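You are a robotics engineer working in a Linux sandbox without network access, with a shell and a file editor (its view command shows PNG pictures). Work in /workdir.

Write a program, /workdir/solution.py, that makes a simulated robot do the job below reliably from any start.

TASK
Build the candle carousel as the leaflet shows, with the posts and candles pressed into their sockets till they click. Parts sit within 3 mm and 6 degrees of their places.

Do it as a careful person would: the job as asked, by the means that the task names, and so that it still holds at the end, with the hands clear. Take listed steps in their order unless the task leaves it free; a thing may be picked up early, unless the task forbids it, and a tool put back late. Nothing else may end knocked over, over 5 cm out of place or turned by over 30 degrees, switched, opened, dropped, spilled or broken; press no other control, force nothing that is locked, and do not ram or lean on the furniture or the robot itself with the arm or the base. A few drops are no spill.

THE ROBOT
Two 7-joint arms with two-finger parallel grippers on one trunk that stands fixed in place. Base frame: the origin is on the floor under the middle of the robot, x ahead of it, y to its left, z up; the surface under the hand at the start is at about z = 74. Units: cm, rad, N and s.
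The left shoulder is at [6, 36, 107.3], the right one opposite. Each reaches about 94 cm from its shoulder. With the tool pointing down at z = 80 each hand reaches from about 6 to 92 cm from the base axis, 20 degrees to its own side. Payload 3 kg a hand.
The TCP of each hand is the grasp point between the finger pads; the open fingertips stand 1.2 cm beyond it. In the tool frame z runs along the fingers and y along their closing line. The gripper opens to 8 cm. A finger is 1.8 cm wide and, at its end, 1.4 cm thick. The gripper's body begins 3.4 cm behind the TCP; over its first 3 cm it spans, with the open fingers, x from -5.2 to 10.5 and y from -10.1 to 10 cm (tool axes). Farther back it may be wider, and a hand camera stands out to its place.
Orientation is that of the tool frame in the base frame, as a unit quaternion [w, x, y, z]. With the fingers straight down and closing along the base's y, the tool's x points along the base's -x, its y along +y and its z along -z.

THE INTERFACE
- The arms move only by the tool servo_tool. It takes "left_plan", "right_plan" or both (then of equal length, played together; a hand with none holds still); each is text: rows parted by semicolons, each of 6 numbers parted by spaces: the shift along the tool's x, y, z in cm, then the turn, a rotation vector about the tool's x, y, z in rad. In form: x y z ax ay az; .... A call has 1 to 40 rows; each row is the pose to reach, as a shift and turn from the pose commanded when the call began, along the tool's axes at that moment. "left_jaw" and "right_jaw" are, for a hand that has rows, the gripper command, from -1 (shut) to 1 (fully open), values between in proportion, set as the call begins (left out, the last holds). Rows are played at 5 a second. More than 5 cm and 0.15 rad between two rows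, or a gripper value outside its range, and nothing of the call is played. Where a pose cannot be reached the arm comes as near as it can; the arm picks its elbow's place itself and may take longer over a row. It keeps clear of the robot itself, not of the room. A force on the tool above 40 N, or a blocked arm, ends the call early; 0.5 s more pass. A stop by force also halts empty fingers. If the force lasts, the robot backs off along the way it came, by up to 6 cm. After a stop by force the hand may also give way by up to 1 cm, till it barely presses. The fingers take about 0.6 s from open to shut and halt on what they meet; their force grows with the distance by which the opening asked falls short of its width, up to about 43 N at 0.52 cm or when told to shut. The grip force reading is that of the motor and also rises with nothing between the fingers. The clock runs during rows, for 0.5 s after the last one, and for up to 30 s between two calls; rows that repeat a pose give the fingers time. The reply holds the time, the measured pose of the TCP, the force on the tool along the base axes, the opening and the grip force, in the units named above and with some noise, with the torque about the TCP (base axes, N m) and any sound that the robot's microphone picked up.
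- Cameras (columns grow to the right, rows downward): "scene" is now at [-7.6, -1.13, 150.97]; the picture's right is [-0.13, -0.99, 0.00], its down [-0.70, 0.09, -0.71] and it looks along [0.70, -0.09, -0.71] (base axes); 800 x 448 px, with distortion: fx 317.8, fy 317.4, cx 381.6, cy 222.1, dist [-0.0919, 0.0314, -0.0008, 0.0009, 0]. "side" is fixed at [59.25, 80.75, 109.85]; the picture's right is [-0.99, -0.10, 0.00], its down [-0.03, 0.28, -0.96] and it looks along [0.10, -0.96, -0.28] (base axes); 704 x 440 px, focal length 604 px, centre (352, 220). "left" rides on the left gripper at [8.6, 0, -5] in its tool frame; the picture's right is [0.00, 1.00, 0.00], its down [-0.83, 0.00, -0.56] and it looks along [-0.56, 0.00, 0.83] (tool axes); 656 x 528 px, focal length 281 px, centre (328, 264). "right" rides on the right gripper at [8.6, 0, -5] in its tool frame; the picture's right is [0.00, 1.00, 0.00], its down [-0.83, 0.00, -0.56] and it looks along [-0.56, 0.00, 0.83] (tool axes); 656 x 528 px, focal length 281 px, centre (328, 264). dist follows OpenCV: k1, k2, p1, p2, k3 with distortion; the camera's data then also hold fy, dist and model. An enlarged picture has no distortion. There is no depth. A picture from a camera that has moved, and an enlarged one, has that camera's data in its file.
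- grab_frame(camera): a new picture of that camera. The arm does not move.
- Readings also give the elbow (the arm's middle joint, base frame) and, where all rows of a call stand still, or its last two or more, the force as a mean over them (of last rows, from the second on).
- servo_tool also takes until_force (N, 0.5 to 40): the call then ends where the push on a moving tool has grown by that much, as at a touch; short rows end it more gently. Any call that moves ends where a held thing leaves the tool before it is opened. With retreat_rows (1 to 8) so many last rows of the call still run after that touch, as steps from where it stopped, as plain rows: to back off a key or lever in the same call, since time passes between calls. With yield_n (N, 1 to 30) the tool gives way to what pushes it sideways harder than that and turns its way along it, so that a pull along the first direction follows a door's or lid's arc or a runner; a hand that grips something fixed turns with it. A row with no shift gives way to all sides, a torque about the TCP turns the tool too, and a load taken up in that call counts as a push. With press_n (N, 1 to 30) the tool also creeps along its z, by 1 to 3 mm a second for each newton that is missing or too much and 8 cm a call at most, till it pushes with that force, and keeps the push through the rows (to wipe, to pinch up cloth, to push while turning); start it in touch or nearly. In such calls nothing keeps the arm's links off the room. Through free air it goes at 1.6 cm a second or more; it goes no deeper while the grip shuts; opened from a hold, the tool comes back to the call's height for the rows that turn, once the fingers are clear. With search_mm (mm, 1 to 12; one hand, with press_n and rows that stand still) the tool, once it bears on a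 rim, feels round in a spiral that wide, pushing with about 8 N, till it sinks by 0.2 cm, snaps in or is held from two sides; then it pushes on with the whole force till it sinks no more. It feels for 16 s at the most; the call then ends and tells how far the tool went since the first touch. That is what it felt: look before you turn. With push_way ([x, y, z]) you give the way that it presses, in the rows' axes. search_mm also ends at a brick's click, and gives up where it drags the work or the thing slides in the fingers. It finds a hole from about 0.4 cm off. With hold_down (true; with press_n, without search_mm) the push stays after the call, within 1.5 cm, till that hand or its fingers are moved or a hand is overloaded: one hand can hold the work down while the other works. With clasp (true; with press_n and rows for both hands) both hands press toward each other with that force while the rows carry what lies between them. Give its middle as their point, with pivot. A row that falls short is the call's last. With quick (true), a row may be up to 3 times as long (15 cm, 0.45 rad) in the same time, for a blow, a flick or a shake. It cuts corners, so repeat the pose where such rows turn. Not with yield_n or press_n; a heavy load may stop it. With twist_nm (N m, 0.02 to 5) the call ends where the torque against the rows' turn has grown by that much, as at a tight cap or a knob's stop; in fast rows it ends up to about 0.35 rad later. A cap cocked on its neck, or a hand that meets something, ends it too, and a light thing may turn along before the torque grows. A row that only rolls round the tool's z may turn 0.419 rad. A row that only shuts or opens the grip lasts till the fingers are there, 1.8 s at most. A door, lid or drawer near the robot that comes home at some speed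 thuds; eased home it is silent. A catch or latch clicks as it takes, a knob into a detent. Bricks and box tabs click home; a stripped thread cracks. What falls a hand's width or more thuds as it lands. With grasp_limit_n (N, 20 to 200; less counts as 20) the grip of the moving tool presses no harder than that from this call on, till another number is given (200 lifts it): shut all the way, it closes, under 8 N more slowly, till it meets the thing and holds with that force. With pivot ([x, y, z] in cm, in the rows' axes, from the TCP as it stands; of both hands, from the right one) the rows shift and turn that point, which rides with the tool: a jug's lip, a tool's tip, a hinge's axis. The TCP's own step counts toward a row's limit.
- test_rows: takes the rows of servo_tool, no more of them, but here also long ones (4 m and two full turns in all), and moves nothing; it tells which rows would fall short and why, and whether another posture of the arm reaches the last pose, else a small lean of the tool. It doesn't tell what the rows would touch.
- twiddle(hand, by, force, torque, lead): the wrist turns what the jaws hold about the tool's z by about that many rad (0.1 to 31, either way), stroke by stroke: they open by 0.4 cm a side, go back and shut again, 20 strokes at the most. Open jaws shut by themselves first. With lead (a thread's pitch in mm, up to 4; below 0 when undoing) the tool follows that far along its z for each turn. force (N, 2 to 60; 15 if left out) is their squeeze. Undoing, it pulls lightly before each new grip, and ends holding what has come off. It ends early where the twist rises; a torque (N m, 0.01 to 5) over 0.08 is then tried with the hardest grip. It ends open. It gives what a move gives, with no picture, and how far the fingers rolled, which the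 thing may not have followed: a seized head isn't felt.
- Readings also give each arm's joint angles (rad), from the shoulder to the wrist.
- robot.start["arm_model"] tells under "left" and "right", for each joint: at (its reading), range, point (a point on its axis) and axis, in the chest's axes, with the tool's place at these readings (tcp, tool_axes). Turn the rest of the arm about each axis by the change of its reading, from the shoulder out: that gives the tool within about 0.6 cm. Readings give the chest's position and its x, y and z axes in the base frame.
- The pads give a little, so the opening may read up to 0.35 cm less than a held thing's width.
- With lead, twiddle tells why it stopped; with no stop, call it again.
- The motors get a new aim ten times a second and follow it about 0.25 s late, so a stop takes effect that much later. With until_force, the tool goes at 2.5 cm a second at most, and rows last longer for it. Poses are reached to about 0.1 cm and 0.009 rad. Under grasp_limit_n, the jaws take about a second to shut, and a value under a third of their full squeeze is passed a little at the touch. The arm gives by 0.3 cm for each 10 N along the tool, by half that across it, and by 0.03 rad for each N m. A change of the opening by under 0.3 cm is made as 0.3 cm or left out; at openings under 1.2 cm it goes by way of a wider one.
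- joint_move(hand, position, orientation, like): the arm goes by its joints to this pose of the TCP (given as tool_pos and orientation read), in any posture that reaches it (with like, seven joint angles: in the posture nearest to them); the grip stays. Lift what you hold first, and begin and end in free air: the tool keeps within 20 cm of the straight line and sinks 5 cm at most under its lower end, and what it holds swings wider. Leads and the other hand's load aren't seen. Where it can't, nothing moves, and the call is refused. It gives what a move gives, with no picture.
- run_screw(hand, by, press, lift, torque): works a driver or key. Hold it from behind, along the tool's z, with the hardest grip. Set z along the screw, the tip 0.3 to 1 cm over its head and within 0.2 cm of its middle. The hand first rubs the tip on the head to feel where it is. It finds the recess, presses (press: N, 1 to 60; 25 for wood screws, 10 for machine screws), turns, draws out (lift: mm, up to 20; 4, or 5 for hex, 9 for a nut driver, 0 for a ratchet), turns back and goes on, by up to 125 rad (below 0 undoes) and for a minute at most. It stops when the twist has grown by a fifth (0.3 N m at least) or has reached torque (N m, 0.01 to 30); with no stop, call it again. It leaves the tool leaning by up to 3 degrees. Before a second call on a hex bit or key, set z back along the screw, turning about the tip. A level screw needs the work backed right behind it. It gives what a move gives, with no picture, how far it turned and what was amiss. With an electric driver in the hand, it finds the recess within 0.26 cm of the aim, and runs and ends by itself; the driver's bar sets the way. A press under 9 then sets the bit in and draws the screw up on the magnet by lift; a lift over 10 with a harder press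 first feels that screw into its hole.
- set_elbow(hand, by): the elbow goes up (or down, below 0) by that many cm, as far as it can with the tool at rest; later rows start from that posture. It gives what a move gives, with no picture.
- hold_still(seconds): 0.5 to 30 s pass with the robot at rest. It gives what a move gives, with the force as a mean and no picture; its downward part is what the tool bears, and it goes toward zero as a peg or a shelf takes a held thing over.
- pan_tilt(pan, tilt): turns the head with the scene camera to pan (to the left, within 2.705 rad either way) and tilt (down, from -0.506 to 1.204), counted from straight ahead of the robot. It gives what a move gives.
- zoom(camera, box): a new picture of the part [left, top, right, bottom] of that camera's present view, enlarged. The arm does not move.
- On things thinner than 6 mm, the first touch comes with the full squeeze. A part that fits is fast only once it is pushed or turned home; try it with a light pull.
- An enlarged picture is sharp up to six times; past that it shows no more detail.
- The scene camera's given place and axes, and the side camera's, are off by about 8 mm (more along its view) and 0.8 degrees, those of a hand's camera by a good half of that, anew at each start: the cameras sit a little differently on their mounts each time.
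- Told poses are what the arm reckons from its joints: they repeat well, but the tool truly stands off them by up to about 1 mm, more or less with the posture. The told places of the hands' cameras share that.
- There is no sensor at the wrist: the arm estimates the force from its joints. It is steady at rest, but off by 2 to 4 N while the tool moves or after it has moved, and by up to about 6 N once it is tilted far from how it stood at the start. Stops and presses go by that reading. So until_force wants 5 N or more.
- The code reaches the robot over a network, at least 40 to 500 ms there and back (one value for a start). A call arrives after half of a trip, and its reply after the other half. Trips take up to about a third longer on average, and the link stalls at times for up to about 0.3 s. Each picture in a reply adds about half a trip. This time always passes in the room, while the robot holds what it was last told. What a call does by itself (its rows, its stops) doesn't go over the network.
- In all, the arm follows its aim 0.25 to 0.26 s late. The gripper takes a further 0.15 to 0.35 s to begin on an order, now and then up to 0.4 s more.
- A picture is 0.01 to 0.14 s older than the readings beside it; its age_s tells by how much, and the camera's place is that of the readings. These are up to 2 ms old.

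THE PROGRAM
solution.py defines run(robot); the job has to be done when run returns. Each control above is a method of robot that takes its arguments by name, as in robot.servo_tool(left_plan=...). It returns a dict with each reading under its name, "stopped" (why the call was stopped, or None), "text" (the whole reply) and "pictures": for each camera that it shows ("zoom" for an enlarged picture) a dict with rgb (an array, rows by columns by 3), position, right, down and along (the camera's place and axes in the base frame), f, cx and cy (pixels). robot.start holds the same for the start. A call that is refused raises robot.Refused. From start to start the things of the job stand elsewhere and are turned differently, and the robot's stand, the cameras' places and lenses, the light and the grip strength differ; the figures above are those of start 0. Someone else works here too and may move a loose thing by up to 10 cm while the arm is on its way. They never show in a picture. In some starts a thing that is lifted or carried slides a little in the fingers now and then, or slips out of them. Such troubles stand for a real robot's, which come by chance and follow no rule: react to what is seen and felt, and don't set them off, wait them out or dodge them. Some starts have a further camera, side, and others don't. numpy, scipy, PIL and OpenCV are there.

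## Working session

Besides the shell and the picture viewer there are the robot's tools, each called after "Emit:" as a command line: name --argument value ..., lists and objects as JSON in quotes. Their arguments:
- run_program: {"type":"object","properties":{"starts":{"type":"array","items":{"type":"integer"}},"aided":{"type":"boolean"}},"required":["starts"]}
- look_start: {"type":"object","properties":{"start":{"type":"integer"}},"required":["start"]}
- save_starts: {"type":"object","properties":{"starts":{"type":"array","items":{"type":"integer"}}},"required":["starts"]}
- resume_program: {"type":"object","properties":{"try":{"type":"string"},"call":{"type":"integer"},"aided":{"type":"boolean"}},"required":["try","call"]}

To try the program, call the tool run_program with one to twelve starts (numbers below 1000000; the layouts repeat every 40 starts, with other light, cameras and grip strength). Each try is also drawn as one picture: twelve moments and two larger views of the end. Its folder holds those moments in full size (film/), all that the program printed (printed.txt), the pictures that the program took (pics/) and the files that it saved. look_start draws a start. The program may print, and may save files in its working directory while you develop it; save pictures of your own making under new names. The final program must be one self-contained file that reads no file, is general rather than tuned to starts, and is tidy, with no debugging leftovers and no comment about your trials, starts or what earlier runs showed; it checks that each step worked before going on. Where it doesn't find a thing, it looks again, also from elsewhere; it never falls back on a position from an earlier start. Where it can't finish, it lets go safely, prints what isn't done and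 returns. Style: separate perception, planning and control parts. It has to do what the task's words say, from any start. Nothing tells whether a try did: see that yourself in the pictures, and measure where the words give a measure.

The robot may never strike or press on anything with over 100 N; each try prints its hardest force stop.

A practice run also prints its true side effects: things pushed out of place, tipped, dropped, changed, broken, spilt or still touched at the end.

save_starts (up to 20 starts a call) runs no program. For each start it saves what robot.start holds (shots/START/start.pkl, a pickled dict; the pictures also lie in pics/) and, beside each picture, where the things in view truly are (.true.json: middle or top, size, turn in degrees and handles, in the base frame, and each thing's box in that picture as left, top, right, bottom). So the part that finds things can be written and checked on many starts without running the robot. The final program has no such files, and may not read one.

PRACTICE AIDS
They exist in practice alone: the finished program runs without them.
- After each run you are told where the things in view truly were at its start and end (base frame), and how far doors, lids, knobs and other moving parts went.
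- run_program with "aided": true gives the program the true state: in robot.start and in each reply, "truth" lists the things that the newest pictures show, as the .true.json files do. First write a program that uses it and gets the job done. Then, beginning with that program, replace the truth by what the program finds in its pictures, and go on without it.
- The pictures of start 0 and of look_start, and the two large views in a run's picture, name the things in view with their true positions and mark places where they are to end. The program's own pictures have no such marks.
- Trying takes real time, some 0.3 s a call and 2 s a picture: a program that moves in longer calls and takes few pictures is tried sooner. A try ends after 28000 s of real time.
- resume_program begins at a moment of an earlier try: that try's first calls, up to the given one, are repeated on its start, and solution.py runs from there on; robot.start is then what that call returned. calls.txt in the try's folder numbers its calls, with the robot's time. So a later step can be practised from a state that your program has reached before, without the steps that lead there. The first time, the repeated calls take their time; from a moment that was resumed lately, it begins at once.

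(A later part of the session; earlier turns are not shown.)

View /workdir/view/a.png

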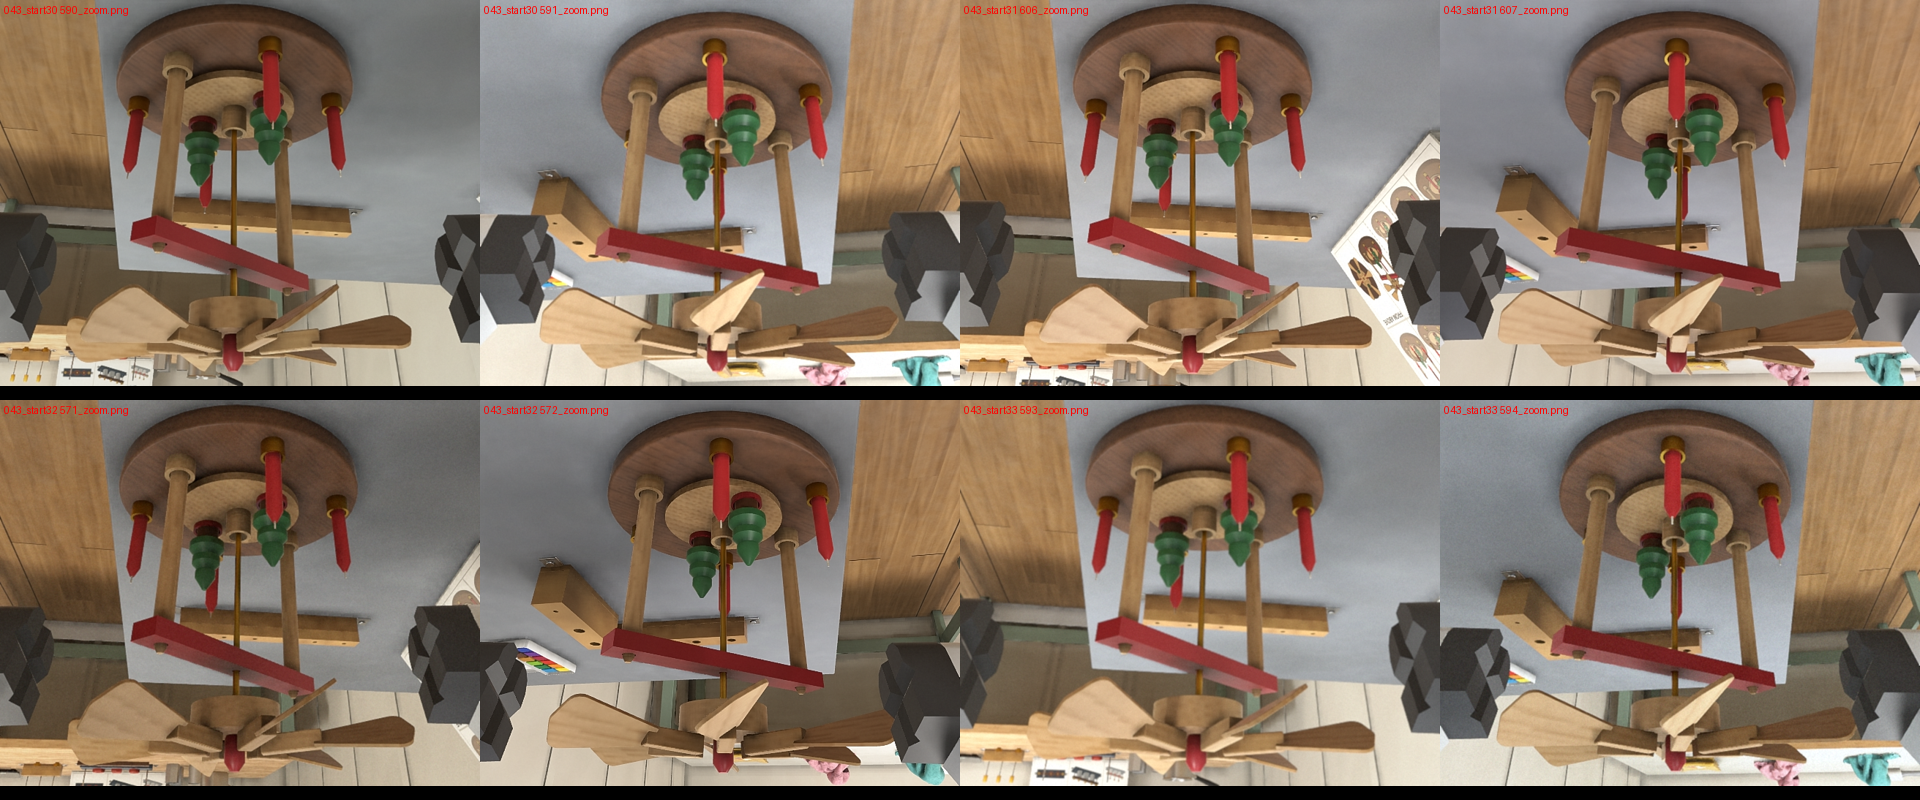

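View /workdir/view/b.png

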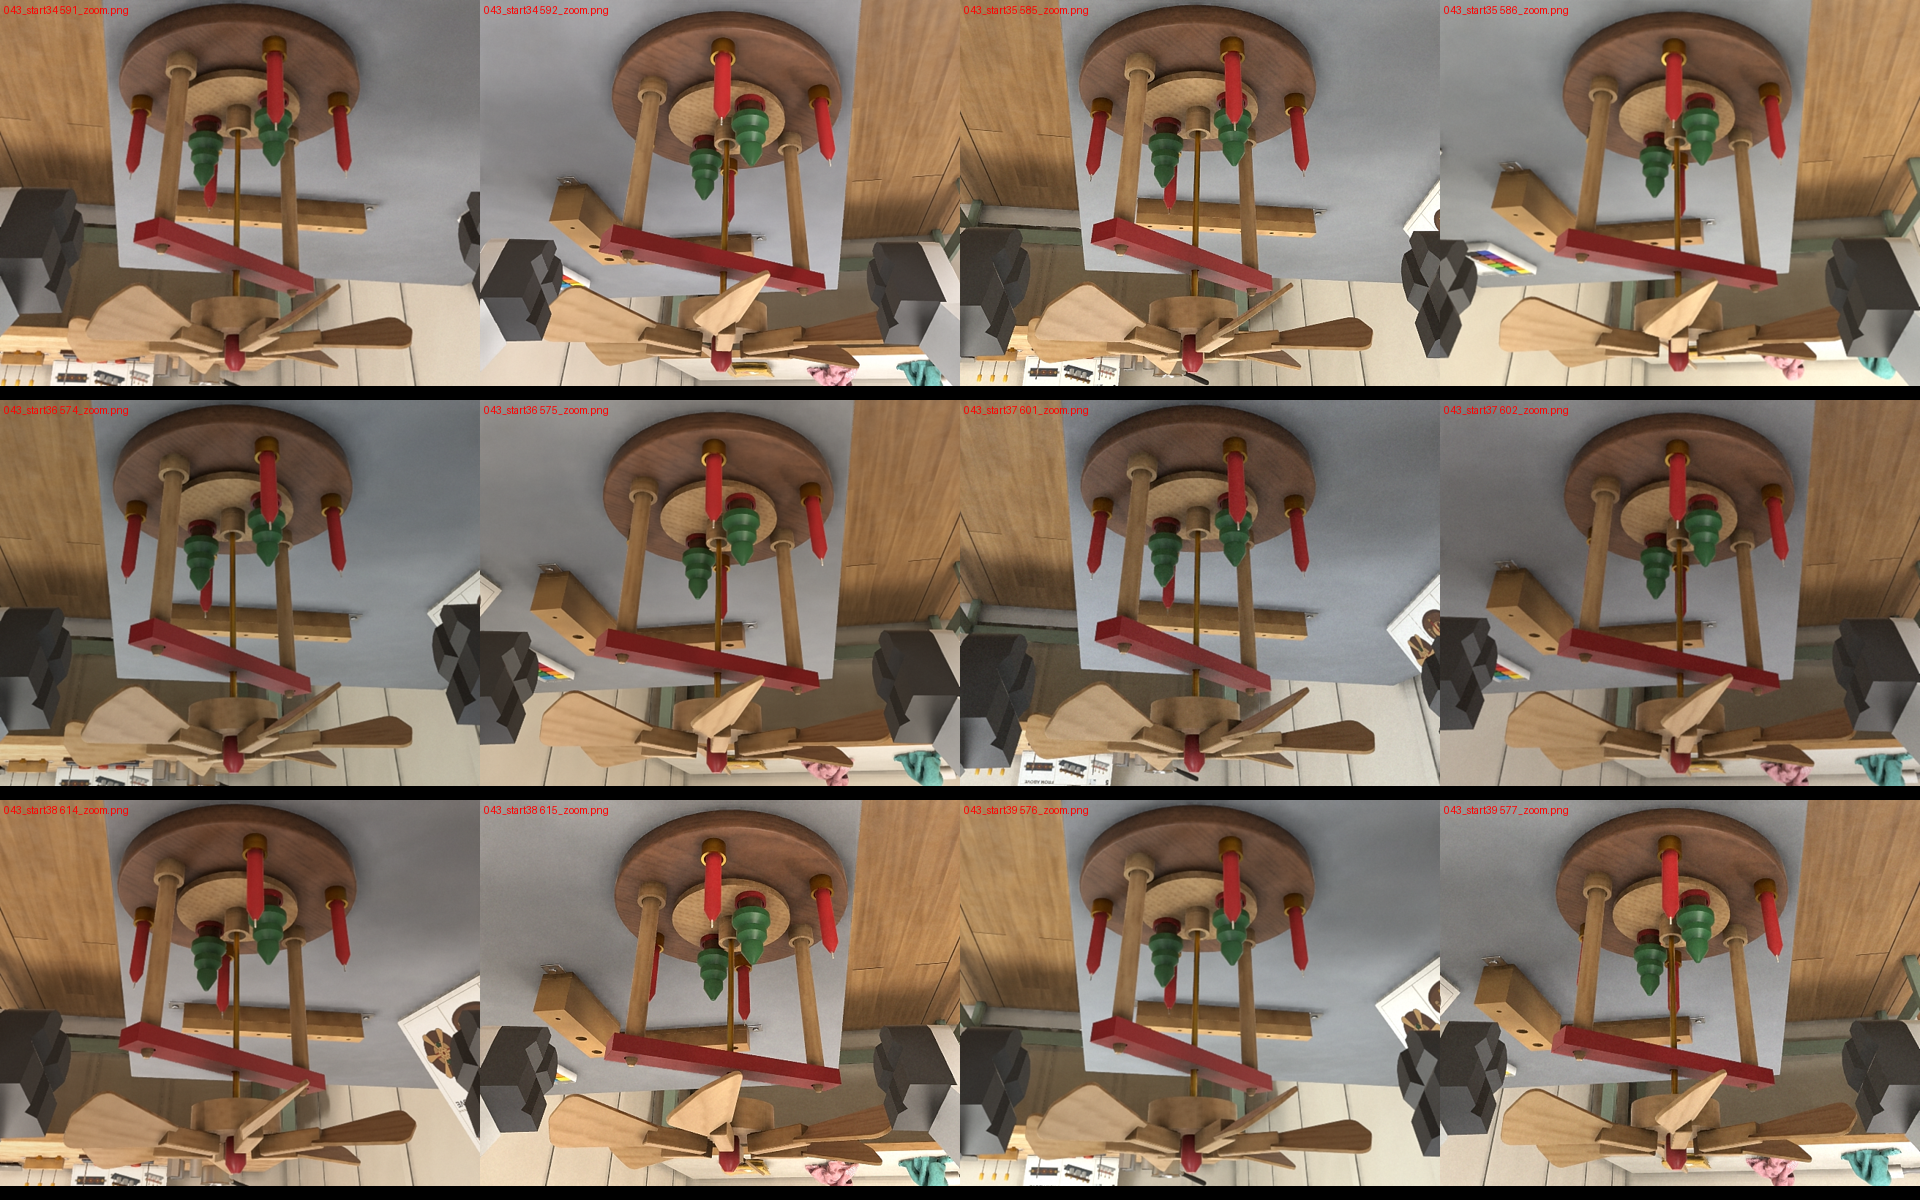

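```bash
cd /workdir; sed -n 2570,2647p solution.py; grep -n 'pressed' solution.py; sed -n 2335,2365p solution.py; cmp solution.py runs/043_start30/solution.py && cmp solution.py runs/042_start20/solution.py && echo unchanged; grep -n -E 'open\(|truth|\.save\(|imwrite|pickle|np\.load' solution.py
```

```text
        return push(7)

    def insert(self, hand, seat):
        """Lowers the part into its seat, presses it till it clicks if it has to, and lets go."""
        part, kind, down, clicks = hand.load, hand.load.kind, -seat.at[:3, 2], hand.link.clicks
        marks = [(kind.entry - 1.2, 0.15), (2.6, 0.5)] if kind is SPINDLE else []
        marks = [mark for mark in marks if mark[0] < seat.error(part.at)[1]] + [(0, 0.15)]
        if all(self.lower(hand, seat, *mark) for mark in marks):
            for force in (26, 34) if kind.clicks else ():
                if hand.link.clicks == clicks:
                    hand.press(down, force)
        elif not kind.clicks or hand.link.clicks == clicks:
            hand.shift(-(kind.entry + HOVER - seat.error(part.at)[1]) * down, 15)
            raise Trouble(f"the {kind.name} does not go in")
        # One that takes a second full press without a sound or a move was home already.
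        part.clicked = kind.clicks and (hand.link.clicks > clicks or part.pressed)
        part.host, part.seat, part.pressed = seat.host, seat, True
        self.withdraw(hand)
        self.check_seated(hand, part)
        self.setbacks = self.planner.whim = 0
        self.unchecked |= not self.world.open_stages()

    def advance(self):
        """Does the next thing that is to be done; tells whether there was one."""
        world = self.world
        holder = next((hand for hand in self.hands if hand.load), None)
        if not world.parts:
            self.survey()
        elif self.wary or self.doubted and not holder:
            self.take_stock()
        elif holder:
            self.forward(holder)
        elif not well_placed(world.of_kind(BASE)[0]) and not any(p.clicked for p in world.parts):
            self.bring_base()
        elif self.unchecked:
            self.inspect()
        elif world.open_stages():
            seats = world.open_stages()[0]
            self.fetch(world.spares(seats[0].kind), seats)
        else:
            return False
        return True

    def build(self):
        """Works through the leaflet; after any trouble it looks again before it goes on."""
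        for _ in range(MOST_STEPS):
            try:
                if self.setbacks > PATIENCE or not self.advance():
                    break
            except SETBACKS as trouble:
                print(trouble)
                self.wary = not isinstance(trouble, Askew)
                self.unchecked |= self.wary and any(part.seat for part in self.world.parts)
                if isinstance(trouble, Lost) and trouble.part not in self.doubted:
                    self.doubted.append(trouble.part)
                self.planner.whim = 0.7 * np.clip(self.setbacks - 1, 0, 5)
                self.setbacks += 1
        self.finish()

    def finish(self):
        """Puts down what the hands still hold, takes them aside, and tells what is not done."""
        for hand in self.hands:
            for step in (self.lay_down, self.let_go):
                with contextlib.suppress(*SETBACKS):
                    if hand.load:
                        step(hand)
        for step in (self.back_off, self.rest_both):
            with contextlib.suppress(*SETBACKS):
                step()
        left = [f"{len(seats)} x {seats[0].kind.name}" for seats in self.world.open_stages()]
        if not self.world.stages:
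            print("Not done: the kit was not found, and nothing is built.")
        else:
            print("Not done: " + ", ".join(left) if left else "The carousel is built.")


def run(robot):
    Job(robot).build()
421:    clicks: whether it has to be pressed home
926:        self.pressed, self.clicked = False, False
2388:        host, part.host, part.pressed = part.host, None, False
2585:        part.clicked = kind.clicks and (hand.link.clicks > clicks or part.pressed)
2586:        part.host, part.seat, part.pressed = seat.host, seat, True
    def check_seated(self, hand, part):
        """Makes sure that a part that was let go of sits in its seat."""
        def fit():
            play = world.freedom(part, (0.15, 0.15, 0.3, 0.03, 0.03, 0.08))
            return world.fit_at_seat(views, part, play, seat)

        seat, kind, world = part.seat, part.kind, self.world
        views = [eye.picture(part.cloud, 1.5) for eye in (hand, hand.other)]
        attempts = [(fit, seat.nearest(part.at) @ kind.droop), (fit, part.at)]
        sits = world.best_of(part, attempts, 0.8) > SEEN and seat.holds(part.at)
        if part.clicked and not sits:
            world.move(part, seat.nearest(part.at))
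        if not (part.clicked if kind.clicks else sits):
            part.seat = None
            raise Lost(part, "does not sit right")

    def inspect(self):
        """Looks the carousel over from both sides, and doubts the parts that it misses."""
        world = self.world
        built = world.family(world.of_kind(BASE)[0])
        for hand in self.hands:
            self.travel(hand, station(hand, *INSPECTION), OPEN)
        cloud = np.vstack([part.cloud[::10] for part in built])
        views = world.anchor([hand.picture(cloud) for hand in self.hands])
        for part in built:
            if part.seat and not part.clicked and not world.shows(views, part):
                part.seat = None
                self.doubted.append(part)
        self.unchecked = False

    # ---- handling
unchanged
```

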